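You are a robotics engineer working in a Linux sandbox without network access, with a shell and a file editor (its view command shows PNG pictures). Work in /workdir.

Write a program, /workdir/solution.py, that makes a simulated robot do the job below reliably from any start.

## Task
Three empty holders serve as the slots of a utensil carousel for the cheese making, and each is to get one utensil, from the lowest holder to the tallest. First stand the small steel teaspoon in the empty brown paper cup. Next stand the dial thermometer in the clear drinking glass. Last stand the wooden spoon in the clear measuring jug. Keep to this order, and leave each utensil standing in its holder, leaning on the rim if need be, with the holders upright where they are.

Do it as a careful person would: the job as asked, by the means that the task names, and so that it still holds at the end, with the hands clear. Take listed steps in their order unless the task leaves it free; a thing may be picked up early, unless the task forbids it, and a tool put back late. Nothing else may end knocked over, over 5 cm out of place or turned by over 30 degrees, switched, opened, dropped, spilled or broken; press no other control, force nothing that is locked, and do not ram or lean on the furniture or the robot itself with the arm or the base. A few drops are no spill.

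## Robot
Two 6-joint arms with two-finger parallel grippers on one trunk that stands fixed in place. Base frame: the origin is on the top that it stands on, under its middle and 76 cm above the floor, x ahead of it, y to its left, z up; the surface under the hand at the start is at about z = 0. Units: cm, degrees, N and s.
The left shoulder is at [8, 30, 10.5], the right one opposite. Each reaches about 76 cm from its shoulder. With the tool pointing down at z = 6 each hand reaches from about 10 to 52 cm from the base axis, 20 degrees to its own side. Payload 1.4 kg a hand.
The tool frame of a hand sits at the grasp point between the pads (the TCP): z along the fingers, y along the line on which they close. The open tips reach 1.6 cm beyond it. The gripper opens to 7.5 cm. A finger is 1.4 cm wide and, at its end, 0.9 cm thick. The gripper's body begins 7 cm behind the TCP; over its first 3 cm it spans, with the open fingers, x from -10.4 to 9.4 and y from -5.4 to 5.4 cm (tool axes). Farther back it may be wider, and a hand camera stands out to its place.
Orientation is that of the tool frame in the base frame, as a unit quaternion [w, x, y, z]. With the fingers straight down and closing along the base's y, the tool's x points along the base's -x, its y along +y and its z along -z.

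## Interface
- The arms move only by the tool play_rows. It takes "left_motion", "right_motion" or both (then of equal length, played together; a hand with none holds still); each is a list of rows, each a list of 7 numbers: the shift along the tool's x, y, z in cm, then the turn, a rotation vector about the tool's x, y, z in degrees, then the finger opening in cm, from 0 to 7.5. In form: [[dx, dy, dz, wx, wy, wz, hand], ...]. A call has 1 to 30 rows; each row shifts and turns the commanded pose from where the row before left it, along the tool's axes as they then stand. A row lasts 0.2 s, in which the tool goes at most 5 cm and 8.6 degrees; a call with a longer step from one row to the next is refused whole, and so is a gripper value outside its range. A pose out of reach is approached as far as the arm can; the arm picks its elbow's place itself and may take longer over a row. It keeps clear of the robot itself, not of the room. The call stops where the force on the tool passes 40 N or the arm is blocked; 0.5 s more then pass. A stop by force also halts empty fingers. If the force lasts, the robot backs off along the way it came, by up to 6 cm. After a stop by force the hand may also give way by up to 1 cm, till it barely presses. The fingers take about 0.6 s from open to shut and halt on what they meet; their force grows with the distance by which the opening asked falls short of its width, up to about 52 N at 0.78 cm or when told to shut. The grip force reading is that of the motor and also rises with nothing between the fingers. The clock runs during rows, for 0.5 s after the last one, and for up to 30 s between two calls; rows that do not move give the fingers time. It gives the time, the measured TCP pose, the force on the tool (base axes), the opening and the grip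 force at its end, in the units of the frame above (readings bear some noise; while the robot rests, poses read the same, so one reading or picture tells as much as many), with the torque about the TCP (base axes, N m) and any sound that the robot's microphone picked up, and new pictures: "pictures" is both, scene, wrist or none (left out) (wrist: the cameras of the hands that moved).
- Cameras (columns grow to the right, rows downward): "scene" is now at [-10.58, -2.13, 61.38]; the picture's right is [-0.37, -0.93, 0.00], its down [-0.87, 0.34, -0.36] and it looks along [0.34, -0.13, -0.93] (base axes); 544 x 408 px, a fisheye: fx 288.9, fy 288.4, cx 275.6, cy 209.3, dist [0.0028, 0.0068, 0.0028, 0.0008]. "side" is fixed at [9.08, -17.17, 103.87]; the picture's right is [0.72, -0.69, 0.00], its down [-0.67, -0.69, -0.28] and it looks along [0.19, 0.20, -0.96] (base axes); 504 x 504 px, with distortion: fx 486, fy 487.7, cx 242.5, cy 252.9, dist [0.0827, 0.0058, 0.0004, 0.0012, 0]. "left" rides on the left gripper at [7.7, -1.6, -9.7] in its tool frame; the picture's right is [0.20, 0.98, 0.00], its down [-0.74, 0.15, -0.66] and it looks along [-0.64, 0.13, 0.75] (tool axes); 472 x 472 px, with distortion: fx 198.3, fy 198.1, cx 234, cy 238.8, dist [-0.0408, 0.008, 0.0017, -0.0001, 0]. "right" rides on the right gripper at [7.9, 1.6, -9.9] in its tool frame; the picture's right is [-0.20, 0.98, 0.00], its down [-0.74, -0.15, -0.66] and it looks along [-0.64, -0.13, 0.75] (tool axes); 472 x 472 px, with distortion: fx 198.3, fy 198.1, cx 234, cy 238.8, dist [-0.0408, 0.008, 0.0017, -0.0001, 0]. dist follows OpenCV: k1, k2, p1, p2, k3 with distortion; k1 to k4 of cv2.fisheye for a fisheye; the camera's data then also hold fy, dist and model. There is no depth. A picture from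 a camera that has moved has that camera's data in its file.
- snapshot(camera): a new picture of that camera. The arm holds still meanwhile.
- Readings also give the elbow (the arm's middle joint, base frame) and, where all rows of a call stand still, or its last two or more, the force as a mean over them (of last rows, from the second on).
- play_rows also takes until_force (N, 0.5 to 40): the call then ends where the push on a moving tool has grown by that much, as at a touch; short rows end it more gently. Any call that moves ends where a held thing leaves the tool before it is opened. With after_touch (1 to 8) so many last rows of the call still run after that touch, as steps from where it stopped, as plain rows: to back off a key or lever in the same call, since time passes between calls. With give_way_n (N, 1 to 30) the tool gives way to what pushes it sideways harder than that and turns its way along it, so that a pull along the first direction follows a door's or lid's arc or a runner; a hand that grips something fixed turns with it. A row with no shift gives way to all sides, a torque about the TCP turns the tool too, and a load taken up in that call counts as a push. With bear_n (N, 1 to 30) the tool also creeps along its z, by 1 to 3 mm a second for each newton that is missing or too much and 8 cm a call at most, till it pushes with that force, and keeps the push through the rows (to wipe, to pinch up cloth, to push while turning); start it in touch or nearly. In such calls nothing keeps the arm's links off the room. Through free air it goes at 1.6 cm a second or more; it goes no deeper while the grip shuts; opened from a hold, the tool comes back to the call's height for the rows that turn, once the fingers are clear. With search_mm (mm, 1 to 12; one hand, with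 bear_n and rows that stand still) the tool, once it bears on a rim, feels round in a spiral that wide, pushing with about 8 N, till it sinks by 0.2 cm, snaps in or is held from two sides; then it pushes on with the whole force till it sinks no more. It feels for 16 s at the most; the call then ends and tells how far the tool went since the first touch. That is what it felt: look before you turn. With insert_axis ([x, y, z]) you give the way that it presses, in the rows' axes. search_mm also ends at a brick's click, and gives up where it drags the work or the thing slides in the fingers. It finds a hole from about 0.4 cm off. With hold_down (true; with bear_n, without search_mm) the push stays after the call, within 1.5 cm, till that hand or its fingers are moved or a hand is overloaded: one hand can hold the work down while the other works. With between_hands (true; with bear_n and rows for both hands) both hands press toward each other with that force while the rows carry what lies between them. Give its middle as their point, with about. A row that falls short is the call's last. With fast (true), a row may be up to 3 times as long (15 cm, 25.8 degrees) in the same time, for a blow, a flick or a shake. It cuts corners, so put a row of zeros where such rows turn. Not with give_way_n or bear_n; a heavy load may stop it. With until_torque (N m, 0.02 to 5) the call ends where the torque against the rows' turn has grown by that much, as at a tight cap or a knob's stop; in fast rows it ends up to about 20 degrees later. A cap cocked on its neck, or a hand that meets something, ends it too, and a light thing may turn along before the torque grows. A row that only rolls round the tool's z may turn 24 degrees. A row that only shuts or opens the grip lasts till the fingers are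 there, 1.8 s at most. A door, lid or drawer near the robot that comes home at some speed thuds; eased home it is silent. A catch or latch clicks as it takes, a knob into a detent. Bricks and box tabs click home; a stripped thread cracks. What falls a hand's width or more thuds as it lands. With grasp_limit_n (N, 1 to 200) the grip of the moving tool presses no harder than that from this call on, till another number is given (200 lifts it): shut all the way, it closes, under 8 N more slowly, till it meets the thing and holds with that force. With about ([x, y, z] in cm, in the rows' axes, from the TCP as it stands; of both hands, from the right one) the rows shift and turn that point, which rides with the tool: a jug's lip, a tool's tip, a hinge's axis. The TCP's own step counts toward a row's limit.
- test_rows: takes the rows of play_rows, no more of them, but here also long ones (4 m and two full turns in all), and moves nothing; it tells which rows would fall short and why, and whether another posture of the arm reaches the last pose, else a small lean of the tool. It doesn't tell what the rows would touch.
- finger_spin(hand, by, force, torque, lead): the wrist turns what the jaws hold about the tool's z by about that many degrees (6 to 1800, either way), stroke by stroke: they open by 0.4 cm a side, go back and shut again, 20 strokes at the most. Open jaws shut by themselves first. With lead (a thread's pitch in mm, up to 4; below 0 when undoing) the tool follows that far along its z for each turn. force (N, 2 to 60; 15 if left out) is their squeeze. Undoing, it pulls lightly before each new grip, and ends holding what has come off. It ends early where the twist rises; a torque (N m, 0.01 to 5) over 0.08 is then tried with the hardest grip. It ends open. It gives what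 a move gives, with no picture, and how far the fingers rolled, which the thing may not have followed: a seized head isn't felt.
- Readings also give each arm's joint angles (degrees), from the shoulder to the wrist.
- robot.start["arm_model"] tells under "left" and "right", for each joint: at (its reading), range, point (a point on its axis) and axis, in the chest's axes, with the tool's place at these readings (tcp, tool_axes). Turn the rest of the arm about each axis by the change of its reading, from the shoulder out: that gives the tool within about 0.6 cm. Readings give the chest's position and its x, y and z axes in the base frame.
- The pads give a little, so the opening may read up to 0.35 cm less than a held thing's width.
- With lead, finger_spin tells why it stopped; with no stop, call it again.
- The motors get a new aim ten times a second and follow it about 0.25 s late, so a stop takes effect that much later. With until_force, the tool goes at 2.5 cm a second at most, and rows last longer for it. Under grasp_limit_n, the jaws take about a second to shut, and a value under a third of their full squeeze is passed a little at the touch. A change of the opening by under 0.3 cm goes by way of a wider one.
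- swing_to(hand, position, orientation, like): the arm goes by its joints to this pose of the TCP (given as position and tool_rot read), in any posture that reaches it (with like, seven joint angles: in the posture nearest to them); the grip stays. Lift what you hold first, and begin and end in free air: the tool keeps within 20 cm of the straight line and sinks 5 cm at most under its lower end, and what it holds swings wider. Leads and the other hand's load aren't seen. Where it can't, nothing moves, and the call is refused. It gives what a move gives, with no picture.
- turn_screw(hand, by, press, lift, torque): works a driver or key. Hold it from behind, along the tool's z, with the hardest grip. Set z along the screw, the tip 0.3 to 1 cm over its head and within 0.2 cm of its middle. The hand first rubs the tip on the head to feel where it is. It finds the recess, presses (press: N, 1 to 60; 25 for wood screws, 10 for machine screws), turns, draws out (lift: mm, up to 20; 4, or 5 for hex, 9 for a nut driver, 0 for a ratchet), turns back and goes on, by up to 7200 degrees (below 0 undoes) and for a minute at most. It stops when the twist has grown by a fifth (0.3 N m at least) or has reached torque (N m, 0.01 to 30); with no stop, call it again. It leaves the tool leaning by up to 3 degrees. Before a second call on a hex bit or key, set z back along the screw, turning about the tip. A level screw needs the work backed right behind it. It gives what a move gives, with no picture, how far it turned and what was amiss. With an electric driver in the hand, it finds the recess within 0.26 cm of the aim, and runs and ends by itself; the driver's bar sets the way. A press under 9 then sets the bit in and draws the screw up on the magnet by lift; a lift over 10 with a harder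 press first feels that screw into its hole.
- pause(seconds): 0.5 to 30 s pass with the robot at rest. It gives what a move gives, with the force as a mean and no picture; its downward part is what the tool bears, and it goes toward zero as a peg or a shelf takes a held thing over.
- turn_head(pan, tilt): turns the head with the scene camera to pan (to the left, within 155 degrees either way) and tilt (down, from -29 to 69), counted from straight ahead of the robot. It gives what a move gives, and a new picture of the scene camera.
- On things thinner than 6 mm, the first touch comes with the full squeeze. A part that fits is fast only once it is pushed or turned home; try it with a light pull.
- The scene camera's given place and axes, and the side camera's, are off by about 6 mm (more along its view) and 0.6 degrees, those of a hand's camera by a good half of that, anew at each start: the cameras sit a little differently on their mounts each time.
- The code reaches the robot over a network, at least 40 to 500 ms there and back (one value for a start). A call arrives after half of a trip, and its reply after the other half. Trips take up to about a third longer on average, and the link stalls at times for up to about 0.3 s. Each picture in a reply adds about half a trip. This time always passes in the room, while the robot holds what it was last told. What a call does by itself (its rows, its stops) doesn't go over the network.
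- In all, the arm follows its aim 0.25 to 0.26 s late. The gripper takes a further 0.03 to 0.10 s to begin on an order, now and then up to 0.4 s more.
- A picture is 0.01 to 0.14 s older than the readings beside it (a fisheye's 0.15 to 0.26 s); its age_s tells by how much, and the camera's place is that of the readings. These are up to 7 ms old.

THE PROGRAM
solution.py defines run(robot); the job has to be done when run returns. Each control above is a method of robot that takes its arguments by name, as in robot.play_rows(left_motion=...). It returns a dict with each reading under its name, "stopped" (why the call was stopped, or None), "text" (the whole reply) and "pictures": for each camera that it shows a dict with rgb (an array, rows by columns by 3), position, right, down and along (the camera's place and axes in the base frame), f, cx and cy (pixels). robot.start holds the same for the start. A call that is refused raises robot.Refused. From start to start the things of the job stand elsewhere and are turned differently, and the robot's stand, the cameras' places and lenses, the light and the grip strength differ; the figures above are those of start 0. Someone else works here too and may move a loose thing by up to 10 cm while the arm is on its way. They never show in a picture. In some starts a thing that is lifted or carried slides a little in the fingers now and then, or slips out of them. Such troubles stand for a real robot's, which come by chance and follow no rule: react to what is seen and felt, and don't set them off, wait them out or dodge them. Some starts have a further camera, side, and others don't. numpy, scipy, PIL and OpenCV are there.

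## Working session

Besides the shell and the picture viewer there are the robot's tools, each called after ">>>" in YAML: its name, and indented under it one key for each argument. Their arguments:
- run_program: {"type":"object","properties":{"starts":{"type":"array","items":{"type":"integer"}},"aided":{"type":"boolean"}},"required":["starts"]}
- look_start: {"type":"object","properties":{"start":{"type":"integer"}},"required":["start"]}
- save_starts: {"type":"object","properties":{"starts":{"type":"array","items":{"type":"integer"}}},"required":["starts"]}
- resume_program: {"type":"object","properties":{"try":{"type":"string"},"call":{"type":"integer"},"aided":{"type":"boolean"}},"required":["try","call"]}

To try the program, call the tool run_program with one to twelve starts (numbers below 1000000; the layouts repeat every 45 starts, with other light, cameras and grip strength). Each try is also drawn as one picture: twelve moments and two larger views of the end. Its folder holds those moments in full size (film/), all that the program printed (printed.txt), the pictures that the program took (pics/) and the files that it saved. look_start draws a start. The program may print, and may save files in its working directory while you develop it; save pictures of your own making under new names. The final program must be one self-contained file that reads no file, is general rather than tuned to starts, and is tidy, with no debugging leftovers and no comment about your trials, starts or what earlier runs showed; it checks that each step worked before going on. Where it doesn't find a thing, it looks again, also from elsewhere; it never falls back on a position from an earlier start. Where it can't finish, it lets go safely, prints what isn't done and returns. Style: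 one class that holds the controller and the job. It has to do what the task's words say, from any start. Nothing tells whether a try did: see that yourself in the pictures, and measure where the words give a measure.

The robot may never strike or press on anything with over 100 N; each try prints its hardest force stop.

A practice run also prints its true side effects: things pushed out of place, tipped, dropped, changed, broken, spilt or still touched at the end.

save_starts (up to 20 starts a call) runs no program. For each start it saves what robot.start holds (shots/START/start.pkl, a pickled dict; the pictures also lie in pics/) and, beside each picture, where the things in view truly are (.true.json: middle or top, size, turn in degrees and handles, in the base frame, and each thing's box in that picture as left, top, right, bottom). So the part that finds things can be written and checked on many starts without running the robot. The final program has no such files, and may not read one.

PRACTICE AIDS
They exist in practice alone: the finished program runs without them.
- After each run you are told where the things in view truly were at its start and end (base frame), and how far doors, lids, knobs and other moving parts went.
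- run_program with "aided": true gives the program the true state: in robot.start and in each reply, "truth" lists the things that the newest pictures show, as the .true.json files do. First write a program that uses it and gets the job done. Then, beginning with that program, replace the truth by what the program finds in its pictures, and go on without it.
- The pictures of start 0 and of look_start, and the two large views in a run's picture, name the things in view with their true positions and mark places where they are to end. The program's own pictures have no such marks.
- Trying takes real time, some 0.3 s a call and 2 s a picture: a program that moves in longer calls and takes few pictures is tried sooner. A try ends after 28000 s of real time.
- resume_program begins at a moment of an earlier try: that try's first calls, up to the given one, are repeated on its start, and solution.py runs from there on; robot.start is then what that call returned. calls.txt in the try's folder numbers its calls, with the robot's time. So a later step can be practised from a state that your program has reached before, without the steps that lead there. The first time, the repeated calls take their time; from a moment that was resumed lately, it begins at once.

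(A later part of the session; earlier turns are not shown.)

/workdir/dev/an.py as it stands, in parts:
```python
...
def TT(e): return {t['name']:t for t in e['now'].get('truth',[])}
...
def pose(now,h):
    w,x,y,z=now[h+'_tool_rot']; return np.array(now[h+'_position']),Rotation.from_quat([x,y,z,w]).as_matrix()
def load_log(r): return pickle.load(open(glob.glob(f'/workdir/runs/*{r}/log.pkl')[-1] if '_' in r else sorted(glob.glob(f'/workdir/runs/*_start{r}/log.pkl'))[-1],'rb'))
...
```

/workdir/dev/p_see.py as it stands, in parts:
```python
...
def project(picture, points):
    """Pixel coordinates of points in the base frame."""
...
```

>>> run_program:
  starts: [100,110,112,114,115,116,117,118,119,120]
  aided: true

```text
start 100: the program ran to its end; ended at 320 s after 113 calls; force stops 0; side effects: none; picture: runs/022_start100/film.png
truly, at the start (base frame, cm): teaspoon middle [19.8, -5.6, 0.7], turned 90.0 degrees; paper cup middle [37.0, -18.0, 4.0], turned -90.0 degrees; dial thermometer middle [38.5, -0.4, 0.6], turned -90.0 degrees; drinking glass middle [51.4, -8.2, 5.6], turned 14.0 degrees; wooden spoon middle [19.1, 13.0, 0.8], turned 148.0 degrees; measuring jug middle [51.3, 8.8, 7.3], turned 99.0 degrees; paper cup of salt middle [38.1, -34.7, 4.0], turned 10.0 degrees; ricotta basket middle [52.0, 38.5, 3.6], turned -90.0 degrees; dough scraper middle [52.7, -27.4, 0.6], turned 90.0 degrees; dough scraper middle [51.1, -23.2, 0.9], turned -93.0 degrees; hob plus button middle [45.6, -52.7, 3.8], slid to -0.0 (shut 0.0, open 0.2); steel dish middle [32.7, -51.5, 1.6], turned -90.0 degrees; hob minus button middle [49.6, -52.7, 3.8], slid to -0.0 (shut 0.0, open 0.2); ladle middle [31.5, 62.0, 4.4], turned -88.0 degrees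; ricotta basket middle [65.0, 39.0, 3.6], turned -73.0 degrees; egg middle [71.1, -36.5, 3.3], turned 23.0 degrees
truly, at the end (base frame, cm): teaspoon middle [36.5, -19.5, 5.2], turned 61.0 degrees; paper cup middle [37.1, -18.2, 4.0], turned -90.0 degrees; dial thermometer middle [55.2, -9.3, 11.1], turned 170.0 degrees; drinking glass middle [51.4, -8.2, 5.6], turned 15.0 degrees; wooden spoon middle [52.3, 3.0, 12.5], turned 96.0 degrees; measuring jug middle [51.3, 8.9, 7.3], turned 99.0 degrees
truly, parts that move: hob plus button slides from 0 (shut) to 2 (open) mm: -0 at the start, -0 to -0 on the way, -0 at the end; hob minus button slides from 0 (shut) to 2 (open) mm: -0 at the start, -0 to -0 on the way, -0 at the end; hob power button slides from 0 (shut) to 2 (open) mm: -0 at the start, -0 to -0 on the way, -0 at the end
STOP 68.8 None teaspoon 3.38
disturbed 232.6 ['pape', 'drin', 'meas', 'wood'] [0.08 0.19 0.1  0.61]
clock 319.9 cpu 108

start 110: the program ran to its end; ended at 144 s after 60 calls; force stops 0; side effects: teaspoon is still touched; picture: runs/022_start110/film.png
truly, at the start (base frame, cm): teaspoon middle [16.1, -3.2, 0.7], turned 88.0 degrees; paper cup middle [37.0, -13.0, 4.0], turned -90.0 degrees; dial thermometer middle [37.8, 18.1, 0.6], turned 88.0 degrees; drinking glass middle [48.2, 2.7, 5.6], turned -105.0 degrees; wooden spoon middle [23.9, 23.1, 0.8], turned 106.0 degrees; measuring jug middle [51.0, 19.9, 7.3], turned -76.0 degrees; paper cup of salt middle [38.1, -29.7, 4.0], turned 10.0 degrees; dough scraper middle [52.7, -22.4, 0.6], turned 90.0 degrees; ricotta basket middle [52.0, 43.5, 3.6], turned -90.0 degrees; hob plus button middle [45.6, -47.7, 3.8], slid to -0.0 (shut 0.0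, open 0.2); steel dish middle [32.7, -46.5, 1.6], turned -90.0 degrees; hob minus button middle [49.6, -47.7, 3.8], slid to -0.0 (shut 0.0, open 0.2); dough scraper middle [51.1, -18.2, 0.9], turned -93.0 degrees; ricotta basket middle [65.0, 44.0, 3.6], turned -73.0 degrees; skimmer middle [33.8, -59.6, 2.0], turned -86.0 degrees; ladle middle [31.5, 67.0, 4.4], turned -88.0 degrees
truly, at the end (base frame, cm): teaspoon middle [33.5, 34.3, 47.8], turned 100.0 degrees; paper cup middle [37.0, -13.0, 4.0], turned -90.0 degrees; dial thermometer middle [37.8, 18.1, 0.6], turned 88.0 degrees; drinking glass middle [48.2, 2.7, 5.6], turned -105.0 degrees; wooden spoon middle [23.9, 23.1, 0.8], turned 106.0 degrees; measuring jug middle [51.0, 19.9, 7.3], turned -76.0 degrees
truly, parts that move: hob plus button slides from 0 (shut) to 2 (open) mm: -0 at the start, -0 to -0 on the way, -0 at the end; hob minus button slides from 0 (shut) to 2 (open) mm: -0 at the start, -0 to -0 on the way, -0 at the end
STOP 58.6 None teaspoon 3.41
STOP 100.8 None teaspoon 3.38
Stopped: the teaspoon is nowhere to be seen.
Not done: the teaspoon does not stand in the paper cup.
Not done: the dial thermometer does not stand in the drinking glass.
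Not done: the wooden spoon does not stand in the measuring jug.
clock 144.2 cpu 54

start 112: the program ran to its end; ended at 224 s after 92 calls; force stops 0; side effects: none; picture: runs/022_start112/film.png
truly, at the start (base frame, cm): teaspoon middle [14.2, -5.0, 0.7], turned 132.0 degrees; paper cup middle [32.0, -18.0, 4.0], turned -90.0 degrees; dial thermometer middle [33.5, -0.4, 0.6], turned -90.0 degrees; drinking glass middle [46.4, -6.5, 5.6], turned 40.0 degrees; wooden spoon middle [20.2, 21.4, 0.8], turned 96.0 degrees; measuring jug middle [46.2, 12.4, 7.3], turned 104.0 degrees; paper cup of salt middle [33.1, -34.7, 4.0], turned 10.0 degrees; ricotta basket middle [47.0, 38.5, 3.6], turned -90.0 degrees; dough scraper middle [47.7, -27.4, 0.6], turned 90.0 degrees; dough scraper middle [46.1, -23.2, 0.9], turned -93.0 degrees; ricotta basket middle [60.0, 39.0, 3.6], turned -73.0 degrees; hob plus button middle [40.6, -52.7, 3.8], slid to -0.0 (shut 0.0, open 0.2); hob minus button middle [44.6, -52.7, 3.8], slid to -0.0 (shut 0.0, open 0.2); steel dish middle [27.7, -51.5, 1.6], turned -90.0 degrees; egg middle [66.1, -36.5, 3.3], turned 23.0 degrees; ladle middle [26.5, 62.0, 4.4], turned -88.0 degrees
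truly, at the end (base frame, cm): teaspoon middle [32.6, -19.5, 5.7], turned 117.0 degrees; paper cup middle [32.0, -18.0, 4.0], turned -90.0 degrees; dial thermometer middle [50.2, -5.7, 11.1], turned -165.0 degrees; drinking glass middle [46.4, -6.5, 5.6], turned 40.0 degrees; wooden spoon middle [47.7, 6.7, 12.5], turned 104.0 degrees; measuring jug middle [46.3, 12.4, 7.3], turned 104.0 degrees
truly, parts that move: hob plus button slides from 0 (shut) to 2 (open) mm: -0 at the start, -0 to -0 on the way, -0 at the end; hob minus button slides from 0 (shut) to 2 (open) mm: -0 at the start, -0 to -0 on the way, -0 at the end
disturbed 63.6 ['pape', 'drin', 'meas'] [0.   0.47 0.25]
clock 224.0 cpu 84

start 114: the program ran to its end; ended at 232 s after 89 calls; force stops 0; side effects: none; picture: runs/022_start114/film.png
truly, at the start (base frame, cm): teaspoon middle [11.9, -8.1, 0.7], turned -74.0 degrees; paper cup middle [27.8, -18.2, 4.0], turned 70.0 degrees; dial thermometer middle [31.3, 11.3, 0.6], turned -86.0 degrees; drinking glass middle [47.0, -8.4, 5.6], turned -68.0 degrees; wooden spoon middle [24.0, 10.0, 0.8], turned -90.0 degrees; measuring jug middle [43.2, 9.8, 7.3], turned -96.0 degrees; paper cup of salt middle [33.1, -34.7, 4.0], turned 10.0 degrees; dough scraper middle [47.7, -27.4, 0.6], turned 90.0 degrees; ricotta basket middle [47.0, 38.5, 3.6], turned -90.0 degrees; dough scraper middle [46.1, -23.2, 0.9], turned -93.0 degrees; ricotta basket middle [60.0, 39.0, 3.6], turned -73.0 degrees; hob plus button middle [40.6, -52.7, 3.8], slid to -0.0 (shut 0.0, open 0.2); hob minus button middle [44.6, -52.7, 3.8], slid to -0.0 (shut 0.0, open 0.2); steel dish middle [27.7, -51.5, 1.6], turned -90.0 degrees; ladle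 middle [26.5, 62.0, 4.4], turned -88.0 degrees; paper cup of eggs middle [68.3, -37.8, 3.7], turned -70.0 degrees
truly, at the end (base frame, cm): teaspoon middle [28.6, -16.2, 5.8], turned -106.0 degrees; paper cup middle [27.8, -18.2, 4.0], turned 70.0 degrees; dial thermometer middle [50.7, -5.7, 11.9], turned -146.0 degrees; drinking glass middle [47.0, -8.4, 5.6], turned -68.0 degrees; wooden spoon middle [44.4, 7.6, 12.9], turned 98.0 degrees; measuring jug middle [43.2, 9.9, 7.3], turned -96.0 degrees
truly, parts that move: hob plus button slides from 0 (shut) to 2 (open) mm: -0 at the start, -0 to -0 on the way, -0 at the end; hob minus button slides from 0 (shut) to 2 (open) mm: -0 at the start, -0 to -0 on the way, -0 at the end
clock 231.7 cpu 76

start 115: the program ran to its end; ended at 400 s after 155 calls; force stops 1, the hardest at 40 N; side effects: none; picture: runs/022_start115/film.png
truly, at the start (base frame, cm): teaspoon middle [5.9, -15.3, 0.7], turned 116.0 degrees; paper cup middle [27.0, -18.0, 4.0], turned -90.0 degrees; dial thermometer middle [28.5, -0.4, 0.6], turned -90.0 degrees; drinking glass middle [41.4, 0.9, 5.6], turned 21.0 degrees; wooden spoon middle [6.0, 12.3, 0.8], turned 180.0 degrees; measuring jug middle [41.4, 19.5, 7.3], turned 99.0 degrees; dough scraper middle [42.7, -27.4, 0.6], turned 90.0 degrees; dough scraper middle [41.1, -23.2, 0.9], turned -93.0 degrees; paper cup of salt middle [28.1, -34.7, 4.0], turned 10.0 degrees; ricotta basket middle [42.0, 38.5, 3.6], turned -90.0 degrees; egg middle [61.1, -36.5, 3.3], turned 23.0 degrees; hob minus button middle [39.6, -52.7, 3.8], slid to -0.0 (shut 0.0, open 0.2); hob plus button middle [35.6, -52.7, 3.8], slid to -0.0 (shut 0.0, open 0.2);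 paper cup of eggs middle [63.3, -37.8, 3.7], turned -70.0 degrees; ricotta basket middle [55.0, 39.0, 3.6], turned -73.0 degrees; ladle middle [21.5, 62.0, 4.4], turned -88.0 degrees
truly, at the end (base frame, cm): teaspoon middle [26.5, -19.1, 5.6], turned 62.0 degrees; paper cup middle [27.0, -18.0, 4.0], turned -90.0 degrees; dial thermometer middle [45.1, 2.2, 11.1], turned -159.0 degrees; drinking glass middle [41.4, 0.9, 5.6], turned 21.0 degrees; wooden spoon middle [42.3, 13.7, 12.5], turned 100.0 degrees; measuring jug middle [41.4, 19.5, 7.3], turned 99.0 degrees
truly, parts that move: hob minus button slides from 0 (shut) to 2 (open) mm: -0 at the start, -0 to -0 on the way, -0 at the end; hob plus button slides from 0 (shut) to 2 (open) mm: -0 at the start, -0 to -0 on the way, -0 at the end; hob power button slides from 0 (shut) to 2 (open) mm: -0 at the start, -0 to -0 on the way, -0 at the end; dial turns from 0 (shut) to 355 (open) degrees: 0 at the start, 0 to 0 on the way, 0 at the end
STOP 91.1 stopped in row 1 (right hand): the force on the tool passed its limit at 40 N (the readings are from after the stop); the commanded pose is now the measured one None 2.76
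disturbed 105.7 ['pape', 'drin', 'meas'] [0.03 0.54 0.06]
clock 399.9 cpu 129

start 116: the program ran to its end; ended at 673 s after 263 calls; force stops 0; side effects: none; picture: runs/022_start116/film.png
truly, at the start (base frame, cm): teaspoon middle [18.0, 7.7, 0.7], turned -87.0 degrees; paper cup middle [32.0, 12.0, 4.0], turned -90.0 degrees; dial thermometer middle [33.5, 29.6, 0.6], turned -90.0 degrees; drinking glass middle [46.2, 25.2, 5.6], turned -82.0 degrees; wooden spoon middle [11.4, 47.2, 0.8], turned 37.0 degrees; measuring jug middle [37.0, 51.8, 7.3], turned 90.0 degrees; hob plus button middle [40.6, -22.7, 3.8], slid to -0.0 (shut 0.0, open 0.2); hob minus button middle [44.6, -22.7, 3.8], slid to -0.0 (shut 0.0, open 0.2); steel dish middle [27.7, -21.5, 1.6], turned -90.0 degrees; skimmer middle [28.8, -34.6, 2.0], turned -86.0 degrees; paper cup of salt middle [33.1, -4.7, 4.0], turned 10.0 degrees; hob power button middle [59.0, -22.7, 3.8], slid to -0.0 (shut 0.0, open 0.2); dough scraper middle [46.1, 6.8, 0.9], turned -93.0 degrees; stock pot middle [49.8, -43.1, 13.6], turned -90.0 degrees; induction hob middle [49.8, -40.5, 3.0], turned -90.0 degrees; dough scraper middle [47.7, 2.6, 0.6], turned 90.0 degrees
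truly, at the end (base frame, cm): teaspoon middle [31.6, 9.7, 5.9], turned 86.0 degrees; paper cup middle [32.0, 12.0, 4.0], turned -90.0 degrees; dial thermometer middle [48.3, 21.9, 11.1], turned 124.0 degrees; drinking glass middle [46.2, 25.2, 5.6], turned -82.0 degrees; wooden spoon middle [40.4, 52.1, 13.0], turned -142.0 degrees; measuring jug middle [37.0, 51.7, 7.3], turned 90.0 degrees
truly, parts that move: hob plus button slides from 0 (shut) to 2 (open) mm: -0 at the start, -0 to -0 on the way, -0 at the end; hob minus button slides from 0 (shut) to 2 (open) mm: -0 at the start, -0 to -0 on the way, -0 at the end; hob power button slides from 0 (shut) to 2 (open) mm: -0 at the start, -0 to -0 on the way, -0 at the end
disturbed 89.0 ['pape', 'drin', 'meas', 'teas'] [0.08 0.03 0.05 0.53]
STOP 206.8 None dial thermometer 3.37
STOP 410.9 None wooden spoon 4.01
STOP 490.3 None wooden spoon 3.99
clock 673.2 cpu 254

start 117: the program ran to its end; ended at 1368 s after 487 calls; force stops 0; side effects: none; picture: runs/022_start117/film.png
truly, at the start (base frame, cm): teaspoon middle [23.3, -22.8, 0.7], turned -41.0 degrees; paper cup middle [37.0, -23.0, 4.0], turned -90.0 degrees; dial thermometer middle [38.5, -5.4, 0.6], turned -90.0 degrees; drinking glass middle [51.3, -7.2, 5.6], turned -1.0 degrees; wooden spoon middle [22.3, 12.4, 0.8], turned -49.0 degrees; measuring jug middle [50.5, 11.7, 7.3], turned -73.0 degrees; paper cup of salt middle [38.1, -39.7, 4.0], turned 10.0 degrees; ricotta basket middle [52.0, 33.5, 3.6], turned -90.0 degrees; dough scraper middle [51.1, -28.2, 0.9], turned -93.0 degrees; dough scraper middle [52.7, -32.4, 0.6], turned 90.0 degrees; ladle middle [31.5, 57.0, 4.4], turned -88.0 degrees; ricotta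 basket middle [65.0, 34.0, 3.6], turned -73.0 degrees; hob plus button middle [45.6, -57.7, 3.8], slid to -0.0 (shut 0.0, open 0.2); steel dish middle [32.7, -56.5, 1.6], turned -90.0 degrees; hob minus button middle [49.6, -57.7, 3.8], slid to -0.0 (shut 0.0, open 0.2); colander middle [57.0, 55.0, 6.3], turned -70.0 degrees
truly, at the end (base frame, cm): teaspoon middle [38.1, -22.3, 5.6], turned -157.0 degrees; paper cup middle [37.0, -23.0, 4.0], turned -90.0 degrees; dial thermometer middle [38.5, -5.4, 0.6], turned -90.0 degrees; drinking glass middle [51.3, -7.2, 5.6], turned -1.0 degrees; wooden spoon middle [22.3, 12.4, 0.8], turned -49.0 degrees; measuring jug middle [50.5, 11.7, 7.3], turned -73.0 degrees
truly, parts that move: hob plus button slides from 0 (shut) to 2 (open) mm: -0 at the start, -0 to -0 on the way, -0 at the end; hob minus button slides from 0 (shut) to 2 (open) mm: -0 at the start, -0 to -0 on the way, -0 at the end; hob power button slides from 0 (shut) to 2 (open) mm: -0 at the start, -0 to -0 on the way, -0 at the end
Stopped: too many attempts have failed.
Not done: the teaspoon does not stand in the paper cup.
Not done: the dial thermometer does not stand in the drinking glass.
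Not done: the wooden spoon does not stand in the measuring jug.
clock 1367.6 cpu 592

start 118: the program ran to its end; ended at 335 s after 126 calls; force stops 0; side effects: none; picture: runs/022_start118/film.png
truly, at the start (base frame, cm): teaspoon middle [17.4, -19.4, 0.7], turned -174.0 degrees; paper cup middle [32.0, -18.0, 4.0], turned -90.0 degrees; dial thermometer middle [33.5, -0.4, 0.6], turned -90.0 degrees; drinking glass middle [45.1, 4.6, 5.6], turned -119.0 degrees; wooden spoon middle [21.8, 14.5, 0.8], turned 71.0 degrees; measuring jug middle [43.0, 21.5, 7.3], turned 1.0 degrees; paper cup of salt middle [33.1, -34.7, 4.0], turned 10.0 degrees; dough scraper middle [47.7, -27.4, 0.6], turned 90.0 degrees; dough scraper middle [46.1, -23.2, 0.9], turned -93.0 degrees; ricotta basket middle [47.0, 38.5, 3.6], turned -90.0 degrees; hob plus button middle [40.6, -52.7, 3.8], slid to -0.0 (shut 0.0, open 0.2); hob minus button middle [44.6, -52.7, 3.8], slid to -0.0 (shut 0.0, open 0.2); ricotta basket middle [60.0, 39.0, 3.6], turned -73.0 degrees; steel dish middle [27.7, -51.5, 1.6], turned -90.0 degrees; egg middle [66.1, -36.5, 3.3], turned 23.0 degrees; ladle middle [26.5, 62.0, 4.4], turned -88.0 degrees
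truly, at the end (base frame, cm): teaspoon middle [31.2, -18.9, 5.6], turned 56.0 degrees; paper cup middle [32.0, -18.0, 4.0], turned -90.0 degrees; dial thermometer middle [48.3, 2.2, 11.1], turned 146.0 degrees; drinking glass middle [45.1, 4.6, 5.6], turned -119.0 degrees; wooden spoon middle [38.2, 17.7, 14.8], turned 45.0 degrees; measuring jug middle [43.1, 21.5, 7.3], turned 1.0 degrees
truly, parts that move: hob plus button slides from 0 (shut) to 2 (open) mm: -0 at the start, -0 to -0 on the way, -0 at the end; hob minus button slides from 0 (shut) to 2 (open) mm: -0 at the start, -0 to -0 on the way, -0 at the end; hob power button slides from 0 (shut) to 2 (open) mm: -0 at the start, -0 to -0 on the way, -0 at the end
disturbed 229.0 ['pape', 'drin', 'meas', 'wood'] [0.29 0.03 0.11 0.78]
disturbed 257.3 ['pape', 'drin', 'meas', 'wood'] [0.22 0.04 0.05 0.64]
clock 334.7 cpu 127

start 119: the program ran to its end; ended at 345 s after 124 calls; force stops 0; side effects: none; picture: runs/022_start119/film.png
truly, at the start (base frame, cm): teaspoon middle [18.7, -14.0, 0.7], turned -148.0 degrees; paper cup middle [37.0, -13.0, 4.0], turned -90.0 degrees; dial thermometer middle [38.5, 4.6, 0.6], turned -90.0 degrees; drinking glass middle [54.4, 3.3, 5.6], turned -87.0 degrees; wooden spoon middle [21.6, 11.5, 0.8], turned 136.0 degrees; measuring jug middle [48.0, 18.5, 7.3], turned -90.0 degrees; paper cup of salt middle [38.1, -29.7, 4.0], turned 10.0 degrees; dough scraper middle [52.7, -22.4, 0.6], turned 90.0 degrees; hob plus button middle [45.6, -47.7, 3.8], slid to -0.0 (shut 0.0, open 0.2); ricotta basket middle [52.0, 43.5, 3.6], turned -90.0 degrees; steel dish middle [32.7, -46.5, 1.6], turned -90.0 degrees; hob minus button middle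 [49.6, -47.7, 3.8], slid to -0.0 (shut 0.0, open 0.2); dough scraper middle [51.1, -18.2, 0.9], turned -93.0 degrees; skimmer middle [33.8, -59.6, 2.0], turned -86.0 degrees; ricotta basket middle [65.0, 44.0, 3.6], turned -73.0 degrees; hob power button middle [64.0, -47.7, 3.8], slid to -0.0 (shut 0.0, open 0.2)
truly, at the end (base frame, cm): teaspoon middle [37.2, -14.3, 5.6], turned 80.0 degrees; paper cup middle [37.0, -13.0, 4.0], turned -90.0 degrees; dial thermometer middle [57.4, 5.8, 11.2], turned -144.0 degrees; drinking glass middle [54.4, 3.3, 5.6], turned -87.0 degrees; wooden spoon middle [49.3, 16.4, 12.9], turned 103.0 degrees; measuring jug middle [48.0, 18.5, 7.3], turned -90.0 degrees
truly, parts that move: hob plus button slides from 0 (shut) to 2 (open) mm: -0 at the start, -0 to -0 on the way, -0 at the end; hob minus button slides from 0 (shut) to 2 (open) mm: -0 at the start, -0 to -0 on the way, -0 at the end; hob power button slides from 0 (shut) to 2 (open) mm: -0 at the start, -0 to -0 on the way, -0 at the end; dial turns from 0 (shut) to 355 (open) degrees: 0 at the start, 0 to 0 on the way, 0 at the end
disturbed 50.3 ['pape', 'drin', 'meas', 'teas'] [0.15 0.03 0.04 0.73]
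clock 345.0 cpu 114

start 120: the program ran to its end; ended at 659 s after 273 calls; force stops 1, the hardest at 40 N; side effects: none; picture: runs/022_start120/film.png
truly, at the start (base frame, cm): teaspoon middle [20.5, 17.0, 0.7], turned -131.0 degrees; paper cup middle [37.0, 27.0, 4.0], turned -90.0 degrees; dial thermometer middle [38.5, 44.6, 0.6], turned -90.0 degrees; drinking glass middle [51.5, 40.0, 5.6], turned -173.0 degrees; wooden spoon middle [18.7, 48.1, 0.8], turned -147.0 degrees; measuring jug middle [44.8, 66.1, 7.3], turned -2.0 degrees; dough scraper middle [51.1, 21.8, 0.9], turned -93.0 degrees; paper cup of salt middle [38.1, 10.3, 4.0], turned 10.0 degrees; dough scraper middle [52.7, 17.6, 0.6], turned 90.0 degrees; skimmer middle [33.8, -19.6, 2.0], turned -86.0 degrees; stock pot middle [54.8, -28.1, 13.6], turned -90.0 degrees; induction hob middle [54.8, -25.5, 3.0], turned -90.0 degrees; steel dish middle [32.7, -6.5, 1.6], turned -90.0 degrees; hob plus button middle [45.6, -7.7, 3.8], slid to -0.0 (shut 0.0, open 0.2); egg middle [71.1, 8.5, 3.3], turned 23.0 degrees; hob minus button middle [49.6, -7.7, 3.8], slid to -0.0 (shut 0.0, open 0.2)
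truly, at the end (base frame, cm): teaspoon middle [37.7, 25.6, 5.6], turned 150.0 degrees; paper cup middle [37.0, 27.0, 4.0], turned -90.0 degrees; dial thermometer middle [54.1, 37.1, 11.2], turned 134.0 degrees; drinking glass middle [51.5, 40.0, 5.6], turned -173.0 degrees; wooden spoon middle [38.7, 66.1, 12.4], turned -6.0 degrees; measuring jug middle [44.7, 66.0, 7.3], turned -2.0 degrees; stock pot middle [54.8, -28.1, 13.6], turned -90.0 degrees
truly, parts that move: hob plus button slides from 0 (shut) to 2 (open) mm: -0 at the start, -0 to -0 on the way, -0 at the end; hob minus button slides from 0 (shut) to 2 (open) mm: -0 at the start, -0 to -0 on the way, -0 at the end; hob power button slides from 0 (shut) to 2 (open) mm: -0 at the start, -0 to -0 on the way, -0 at the end
disturbed 252.1 ['pape', 'drin', 'meas', 'teas'] [0.05 0.02 0.03 0.7 ]
STOP 500.1 stopped in row 1 (left hand): the force on the tool passed its limit at 40 N (the readings are from after the stop); the commanded pose is now the measured one None 0.51
clock 659.0 cpu 233
```

```bash
cd /workdir/dev; export OMP_NUM_THREADS=1 OPENBLAS_NUM_THREADS=1; sed -i 's/0.58<e\[.score.\]<0.78/0.52<e["score"]<0.76/' an3.py; python an3.py 100 110 112 114 115 116 118 119 120 | cut -c1-260; python an3.py 117 | head -5 | cut -c1-260; echo; grep -c . /tmp/mock2.out; grep -v "^[0-9]* m[2-9].* l1[0-9]* *$" /tmp/mock2.out | grep -i "stop\|NOWAY\|m-\|m0" | cut -c1-200
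```

```text
== 100
 30s c0.1 GRIP l teas w0.17 z0.3 i0.0 ST-0.0
 75s c0.6 GRIP l teas w0.47 z0.6 i0.1 S1.5[-0.3,-7]e1.1 IN0.0 ST3.5
 137s c2.9 GRIP r dial w0.23 z0.3 i1.3 S9.7[0.0,0]e1.3 IN0.0 ST11.3
 203s c0.7 ALARM130:come,wood0.61
 243s c0.7 GRIP l wood w0.99 z-0.2 i0.5 S11.7[-1.4,-1]e0.5 S10.7[-0.1,-0]e0.6 IN0.1 ST14.8 {'come': 0.61, 'pick': 0.12, 'aim': 0.26, 'set_': 0.23}
== 110
 27s c0.2 GRIP l teas w0.51 z0.1 MISS0.3 ST0.2
 64s c0.1 GRIP l teas w0.49 z0.2 i0.0 ST-0.0 {'come': 0.18, 'pick': 0.15}
== 112
 29s c0.2 GRIP l teas w0.51 z0.4 i0.0 S1.4[-0.9,1]e0.6 ALARM39:aim,drin0.47 i0.0 S2.0[-3.9,1]e2.5 ALARM49:aim,drin0.50 i0.1 S1.5[0.2,2]e2.8 S2.9[1.5,-2]e1.6 IN0.4 ST3.1
 104s c2.0 GRIP r dial w0.21 z0.1 i0.1 S8.7[0.2,-2]e1.1 IN-0.1 ST12.1
 161s c0.6 GRIP l wood w1.02 z-0.2 i0.3 S13.0[-0.8,1]e0.4 IN-0.1 ST15.2 {'come': 0.37, 'pick': 0.09, 'aim': 0.5, 'set_': 0.08}
== 114
 29s c2.0 GRIP r teas w0.65 z0.1 i1.0 S3.3[-0.0,4]e0.1 S3.6[-0.1,3]e0.3 IN0.2 ST3.4
 88s c3.9 GRIP l dial w0.22 z-0.2 i1.2 S7.2[0.3,6]e0.5 S7.1[-0.5,-1]e0.4 IN-0.0 ST11.7
 158s c0.6 GRIP l wood w1.05 z-0.2 i0.1 S10.5[-0.2,1]e0.3 IN0.1 ST15.8 {'come': 0.2, 'pick': 0.07, 'aim': 0.08, 'set_': 0.19}
== 115
 27s c9.5 LU0.20
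 58s c4.5 GRIP r teas w0.48 z0.1 ALARM59:come,drin0.54 iinf ST-0.0 OFF84:woo
 146s c4.0 GRIP r teas w0.68 z0.2 ST-0.0
 212s c2.7 GRIP l teas w0.57 z0.4 i0.0 S3.1[-0.0,4]e0.3 IN0.0 ST3.3
 273s c0.6 GRIP r dial w0.22 z0.2 i0.1 S10.3[-0.3,0]e0.5 IN0.0 ST12.6
 331s c0.7 GRIP l wood w1.03 z0.1 i0.3 S14.0[-0.7,1]e0.3 S14.0[0.0,0]e0.3 IN0.1 ST14.8 {'come': 0.54, 'pick': 0.11, 'aim': 0.08, 'set_': 0.08}
== 116 f6:mea0.71 f8:mea0.76 f10:woo0.60 f12:woo0.63 f14:woo0.61 f16:woo0.66 f18:woo0.66 f26:mea0.73 f27:woo0.63
 68s c0.6 ALARM39:come,teas0.53 f44:mea0.73 f45:woo0.63
 99s c0.6 LU0.48 GRIP l teas w0.59 z-0.1 i0.2 S2.0[0.5,-2]e1.2 IN0.2 f81:mea0.74 ST2.3 f83:woo0.62
 165s c4.2 GRIP l dial w0.24 z-0.2 MISS11.9 f108:mea0.74 ST-1.0 f110:woo0.63
 212s c3.5 GRIP l dial w0.25 z-0.3 i0.6 S11.0[-0.2,-3]e1.6 IN-0.1 f146:mea0.76 ST9.9 f148:woo0.68
 279s c4.7 GRIP l wood w1.0 z0.3 f184:mea0.75 ST-1.9 f186:woo0.58
 369s c0.8 GRIP l wood w1.0 z0.4 MISS0.2 f216:mea0.76 ST-1.9 f218:woo0.52 f222:woo0.72 f226:woo0.63
 455s c0.8 GRIP l wood w1.01 z0.4 MISS0.4 f253:mea0.76 ST-1.9 f259:woo0.73
 511s c4.7 GRIP l wood w1.0 z-0.6 f296:mea0.75 ST-1.9 f298:woo0.57 f302:woo0.71 OFF302:woo OFF306:woo
 614s c0.9 GRIP l wood w1.05 z0.3 i0.7 S8.0[-0.9,1]e1.1 S8.0[-0.0,0]e1.3 IN-0.0 f347:mea0.76 ST8.8 {'come': 0.53, 'pick': 0.13, 'aim': 0.15, 'set_': 0.1}
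== 118
 28s c4.9 GRIP r teas w0.63 z0.5 ST-0.0
 80s c0.2 GRIP l teas w0.46 z0.1 i0.0 S2.0[0.3,3]e2.9 IN0.2 ST4.3
 140s c3.9 GRIP r dial w0.25 z0.5 i1.0 S11.6[0.3,1]e1.3 IN0.5 ST10.2
 202s c0.5 ALARM140:come,wood0.78
 240s c1.0 ALARM151:come,wood0.64
 267s c1.2 ALARM164:come,wood0.46 LU0.53 ALARM174:pick,wood0.46 GRIP l wood w1.07 z0.2 i1.0 S11.6[-2.7,4]e1.2 i1.6 S12.0[-0.1,-0]e1.7 IN0.0 ST10.0 {'come': 0.78, 'pick': 0.46, 'aim': 0.25, 'set_': 0.29}
== 119
 30s c0.6 ALARM26:come,teas0.73
 61s c3.4 GRIP l teas w0.15 z0.3 ST0.0
 141s c0.1 GRIP l teas w0.67 z0.8 i0.0 S2.2[-0.1,3]e0.4 IN0.0 ST6.5
 206s c3.9 GRIP r dial w0.24 z0.1 i0.7 S6.3[-3.0,-1]e2.7 S5.2[0.0,0]e2.7 IN0.2 ST7.9
 273s c0.6 GRIP l wood w1.0 z0.4 i0.3 S14.0[0.9,4]e0.6 S13.2[0.1,-0]e0.7 IN0.2 ST16.1 {'come': 0.73, 'pick': 0.1, 'aim': 0.21, 'set_': 0.13}
== 120 f5:dri0.55 f7:dri0.54 f9:dri0.71 f11:dri0.51 f13:dri0.49 OFF14:dri f16:mea0.68 f18:mea0.69 f20:mea0.66 f22:mea0.74 f26:woo0.61 f28:woo0.59 f30:woo0.56 f32:woo0.53 f36:tea0.58 f38:tea0.62 f40:tea0.71 f42:tea0.59 f44:tea0.62 f49:dri0.59 f51:dri0.70 f53:dr
 233s c0.7 ALARM83:come,teas0.70 f87:dri0.65 f89:dri0.61 f91:dri0.60 f93:dri0.62 f95:dri0.46 OFF96:dri f98:mea0.65 f101:woo0.54 f103:woo0.60 f106:tea0.56 f108:tea0.58 f112:tea0.58 f114:tea0.58
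 353s c3.9 GRIP l teas w0.12 z0.4 f149:dri0.65 f151:dri0.52 f153:dri0.73 f155:mea0.70 ST0.2 f157:woo0.57 f159:woo0.55 f161:woo0.57
 473s c0.2 GRIP l teas w0.13 z0.5 i0.0 S4.9[0.4,3]e0.8 IN0.0 f202:dri0.69 f203:mea0.65 ST4.4 f205:woo0.63
 527s c3.7 GRIP l dial w0.23 z-0.1 i0.6 S11.4[-0.3,-2]e0.4 IN-0.0 f240:dri0.66 f241:mea0.61 ST7.3 f243:woo0.63
 594s c4.5 GRIP l wood w1.02 z-0.0 i3.1 S0.0[0.0,-0]e0.4 IN-0.0 f278:dri0.65 f279:mea0.69 ST3.3 {'come': 0.7, 'pick': 0.04, 'aim': 0.28, 'set_': 0.06}
== 117 f12:dri0.74
 26s c0.4 GRIP r teas w0.61 z0.2 i0.0 S3.5[-0.2,3]e0.7 IN0.1 f49:dri0.72 ST0.9 f63:tea0.59
 118s c2.3 LU0.26 f88:tea0.60
 183s c5.0 LU0.25 f113:tea0.59
 250s c7.1 LU0.26 f138:tea0.57

65
1005 m5 8s  | c0.5 l9 | cinf  Stopped: no hand can bring the dial thermometer into the drinking glass.
1011 m4 31s  | cinf  Stopped: no hand can bring the teaspoon into the paper cup.
1015 m-3 163s  | c9.4 LAY | c0.1 l9 | c1.2 l17 | c2.6 r18 ['pick_up', 'touch_down', 'sli 
1044 m-2 21s  | c6.8 LAY | c0.2 l9 | c2.8 r16 | c0.6 l19 ['begin', 'rise', 'slide'] [ 0 
```

```bash
cd /workdir/runs; head -c 600 022_start110/calls.txt; echo; awk '$0 ~ /./' 022_start110/calls.txt | sed -n '36,44p' | cut -c1-200; cd ../dev; python an.py 110 50 104 | cut -c1-250;  python an.py 100 55 76 | cut -c1-250
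```

```text
1 1.8 s play_rows
2 5.4 s play_rows
3 7.1 s play_rows
4 10.7 s play_rows
5 11.9 s turn_head
6 12.7 s play_rows
7 13.8 s play_rows
8 26.4 s turn_head
9 27.2 s play_rows
10 36.3 s play_rows
11 37.0 s play_rows
12 39.9 s play_rows
13 40.7 s play_rows
14 43.6 s play_rows
15 44.4 s play_rows
16 47.4 s play_rows
17 48.5 s play_rows
18 50.5 s play_rows
19 51.3 s play_rows
20 53.0 s play_rows
21 54.1 s play_rows
22 55.5 s play_rows
23 57.7 s play_rows
24 58.6 s play_rows
25 63.2 s play_rows
26 64.0 s play_rows
27 75.9 s play_rows
28 76.7 s play_rows
29 80.3 s play_rows
30 81.0 s play_rows
31 84.6 s pl
36 91.7 s play_rows
37 93.2 s play_rows
38 94.2 s play_rows
39 95.5 s play_rows
40 97.7 s play_rows
41 99.8 s play_rows
42 100.8 s play_rows
43 105.2 s play_rows
44 105.9 s play_rows
 T!1.8/0
31 51 pick_u sh0.14 GRIP l teas w0.51 d[-0.4  0.1  0.1] s0.7/1 s!0.3/0
36 64 clear_ pap 1.17(0.1) dri 1.12(0.3) mea 1.05(0.3) STAND 0.2 az-28/57.0 z[-0.3, 1.8] woo 0.98(0.3) dia 1.04(0.4) tea 1.16(0.2) | c0.1 (0.0 0.0 0.1)
45 77 come_d sh0.05,0.10,0.00,0.04 s0.1/1
48 81 come_d sh0.12,0.02,0.18,0.08 lu 1.07 a-1.3 l0.1 y-3 s0.2/1
52 85 come_d sh0.08,0.08,0.10,0.11 lu 1.09 a-1.2 l0.1 y1 s0.1/0 s0.2/0 T!1.8/0
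58 92 pick_u sh0.15 GRIP l teas w0.49 d[0.  0.1 0.2] s0.5/0 s0.2/1 i0.0
 s0.2/0 T!2.0/0
31 59 pick_u sh0.12 GRIP l teas w0.17 d[-0.8  0.1  0.3] s0.7/1 s0.2/1 i0.0
37 75 clear_ pap 1.12(0.1) dri 1.12(0.3) mea 1.05(0.2) STAND -0.0 az-20/70.0 z[-0.3, 1.9] woo 0.89(0.2) dia 1.19(0.2) tea 0.87(0.1) | c0.6 (0.0 0.0 0.6)
```

View /workdir/runs/022_start110/film.png

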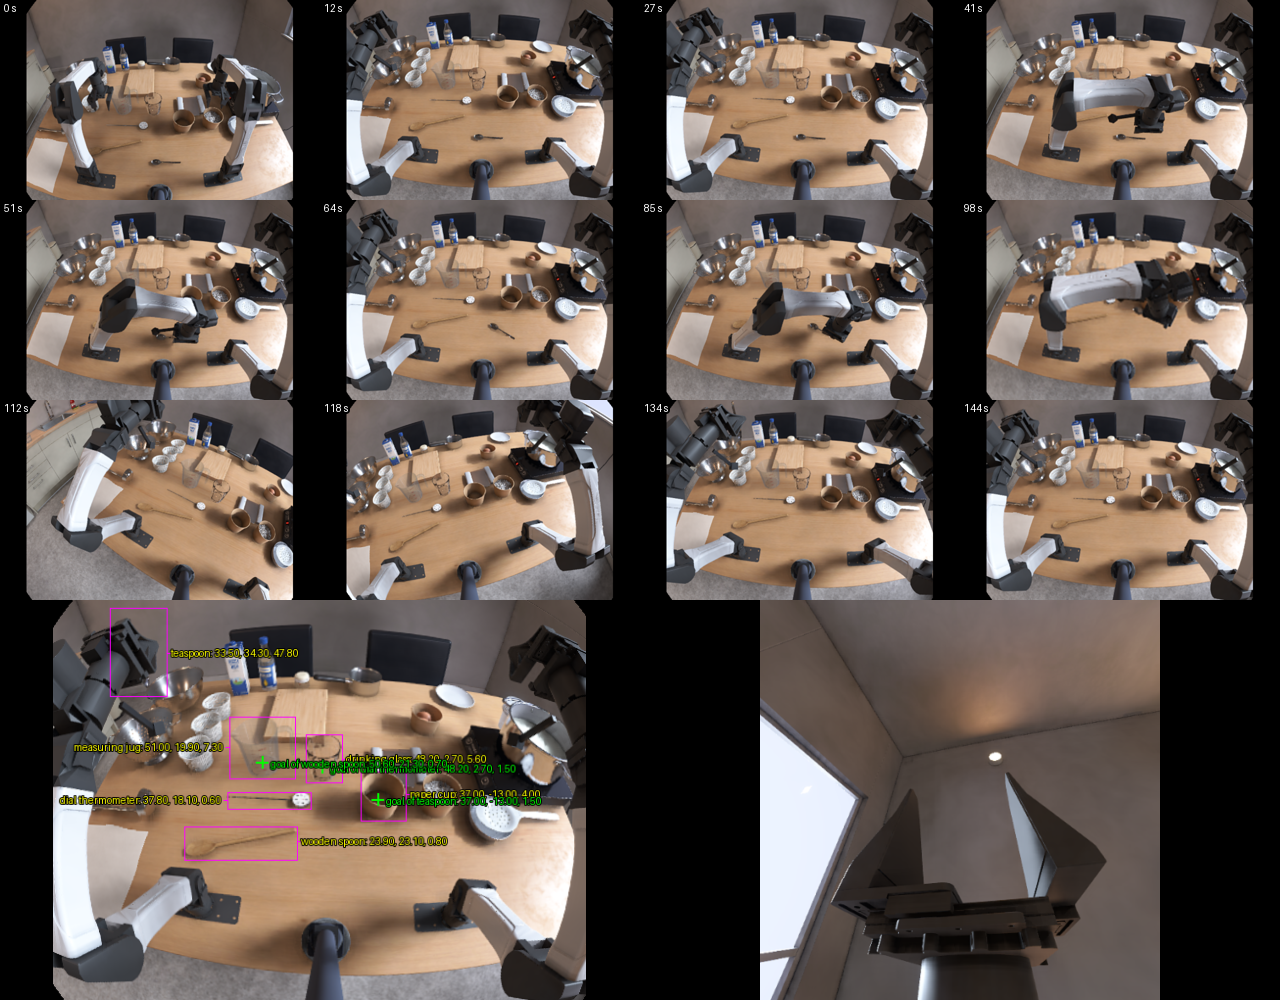

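```bash
cd /workdir/dev; python - <<'E'
from an import *
for r,lo,hi in(('110',54,106),('100',60,76),('120',370,385),('119',85,105)):
    L=load_log(r); o=[]
    for e in L:
        n=e['now']
        if lo<=n['clock']<=hi and e['tag'] in('slide','gripped','insertion','look'):
            T=TT(e); o.append('%.1f %s w%.2f g%.0f z%.0f %s'%(n['clock'],e['tag'][:4],n['left_grip_width'],n['left_grip_force'],n['left_position'][2],(T['teaspoon']['centre'] if 'teaspoon' in T and e['tag']=='look' else '')))
    print(r,'; '.join(o))
E
ls ../runs/022_start110/film | head -20
```

```text
110 54.1 grip w0.51 g52 z2 ; 55.5 slid w0.14 g52 z5 ; 58.6 slid w3.41 g0 z19 ; 64.0 look w3.41 g0 z50 [19.5, -8.7, 0.7]; 76.7 look w3.41 g0 z19 [19.5, -8.7, 0.7]; 80.3 slid w3.41 g0 z11 ; 81.0 look w3.41 g0 z11 [19.5, -8.7, 0.7]; 84.6 slid w3.41 g0 z6 ; 85.3 look w3.41 g0 z6 [19.5, -8.7, 0.7]; 88.0 slid w3.41 g0 z6 ; 89.2 slid w3.41 g0 z3 ; 90.9 slid w3.41 g0 z2 ; 91.7 look w3.41 g0 z2 [19.5, -8.7, 0.7]; 94.2 grip w0.49 g52 z2 ; 95.5 slid w0.46 g52 z5 ; 97.7 slid w0.46 g52 z18 ; 97.7 inse w0.46 g52 z18 ; 105.9 look w3.38 g0 z50 [33.2, 34.4, 47.9]
100 62.0 grip w0.17 g54 z2 ; 63.7 slid w0.17 g55 z5 ; 66.3 slid w0.20 g0 z19 ; 66.3 inse w0.20 g0 z19 ; 74.6 look w3.38 g0 z50 [22.4, -12.5, 0.8]
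120 372.8 slid w3.36 g0 z6 ; 373.6 look w3.36 g0 z6 [25.8, 12.5, 0.7]; 377.9 slid w3.36 g0 z6 ; 379.1 slid w3.36 g0 z3 ; 380.8 slid w3.36 g0 z2 ; 381.7 look w3.36 g0 z2 [25.8, 12.5, 0.7]; 384.5 grip w0.12 g54 z2 
119 89.3 slid w3.42 g0 z6 ; 90.4 look w3.42 g0 z6 [24.1, -8.2, 0.7]; 94.7 slid w3.42 g0 z6 ; 96.2 slid w3.42 g0 z3 ; 98.1 slid w3.42 g0 z2 ; 99.2 look w3.42 g0 z2 [24.1, -8.2, 0.7]; 102.5 grip w0.15 g56 z2 ; 104.1 slid w0.15 g56 z5 
00_0s.png
01_12s.png
02_27s.png
03_41s.png
04_51s.png
05_64s.png
06_85s.png
07_98s.png
08_112s.png
09_118s.png
10_134s.png
11_144s.png
```

```bash
cd /workdir/dev; python - <<'E'
from an import *
from PIL import Image
L=load_log('110'); ims=[]
for e in L:
    if e['tag']=='look' and e['now']['clock']>104:
        v=e['pictures']['scene']; T=TT(e); print(e['now']['clock'],T.get('teaspoon'),pose(e['now'],'left')[0],pose(e['now'],'left')[1].T.round(1).tolist())
        c=project(v,pose(e['now'],'left')[0]); S=4; M=np.float32([[S,0,250-S*c[0]],[0,S,250-S*c[1]]]); ims.append(cv2.warpAffine(np.uint8(255*(v['rgb']/255.)**0.6),M,(500,500),flags=cv2.INTER_CUBIC))
        if len(ims)==2: break
a=Image.open('/workdir/runs/022_start110/film/07_98s.png').convert('RGB'); print(a.size); w,h=a.size
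ims.append(np.array(a.crop((int(w*.45),int(h*.2),int(w*.45)+h//2,int(h*.2)+h//2)).resize((500,500),Image.BICUBIC)))
Image.fromarray(np.hstack(ims)).save('/tmp/v8.png')
E
```

```text
105.9 {'name': 'teaspoon', 'centre': [33.2, 34.4, 47.9], 'size': [14.0, 2.9, 1.4], 'yaw': 105.0, 'tilt': 98, 'foot_top_z': [40.9, 55.0], 'handles': [[33.3, 34.2, 49.9]]} [32.1 31.9 49.5] [[0.2, 0.0, -1.0], [-0.1, 1.0, 0.0], [1.0, 0.1, 0.2]]
112.6 {'name': 'teaspoon', 'centre': [33.2, 34.4, 47.9], 'size': [14.0, 2.9, 1.4], 'yaw': 102.0, 'tilt': 98, 'foot_top_z': [40.9, 55.0], 'handles': [[33.3, 34.2, 49.8]]} [32.1 31.9 49.5] [[0.2, 0.0, -1.0], [-0.1, 1.0, 0.0], [1.0, 0.1, 0.2]]
(640, 400)
```

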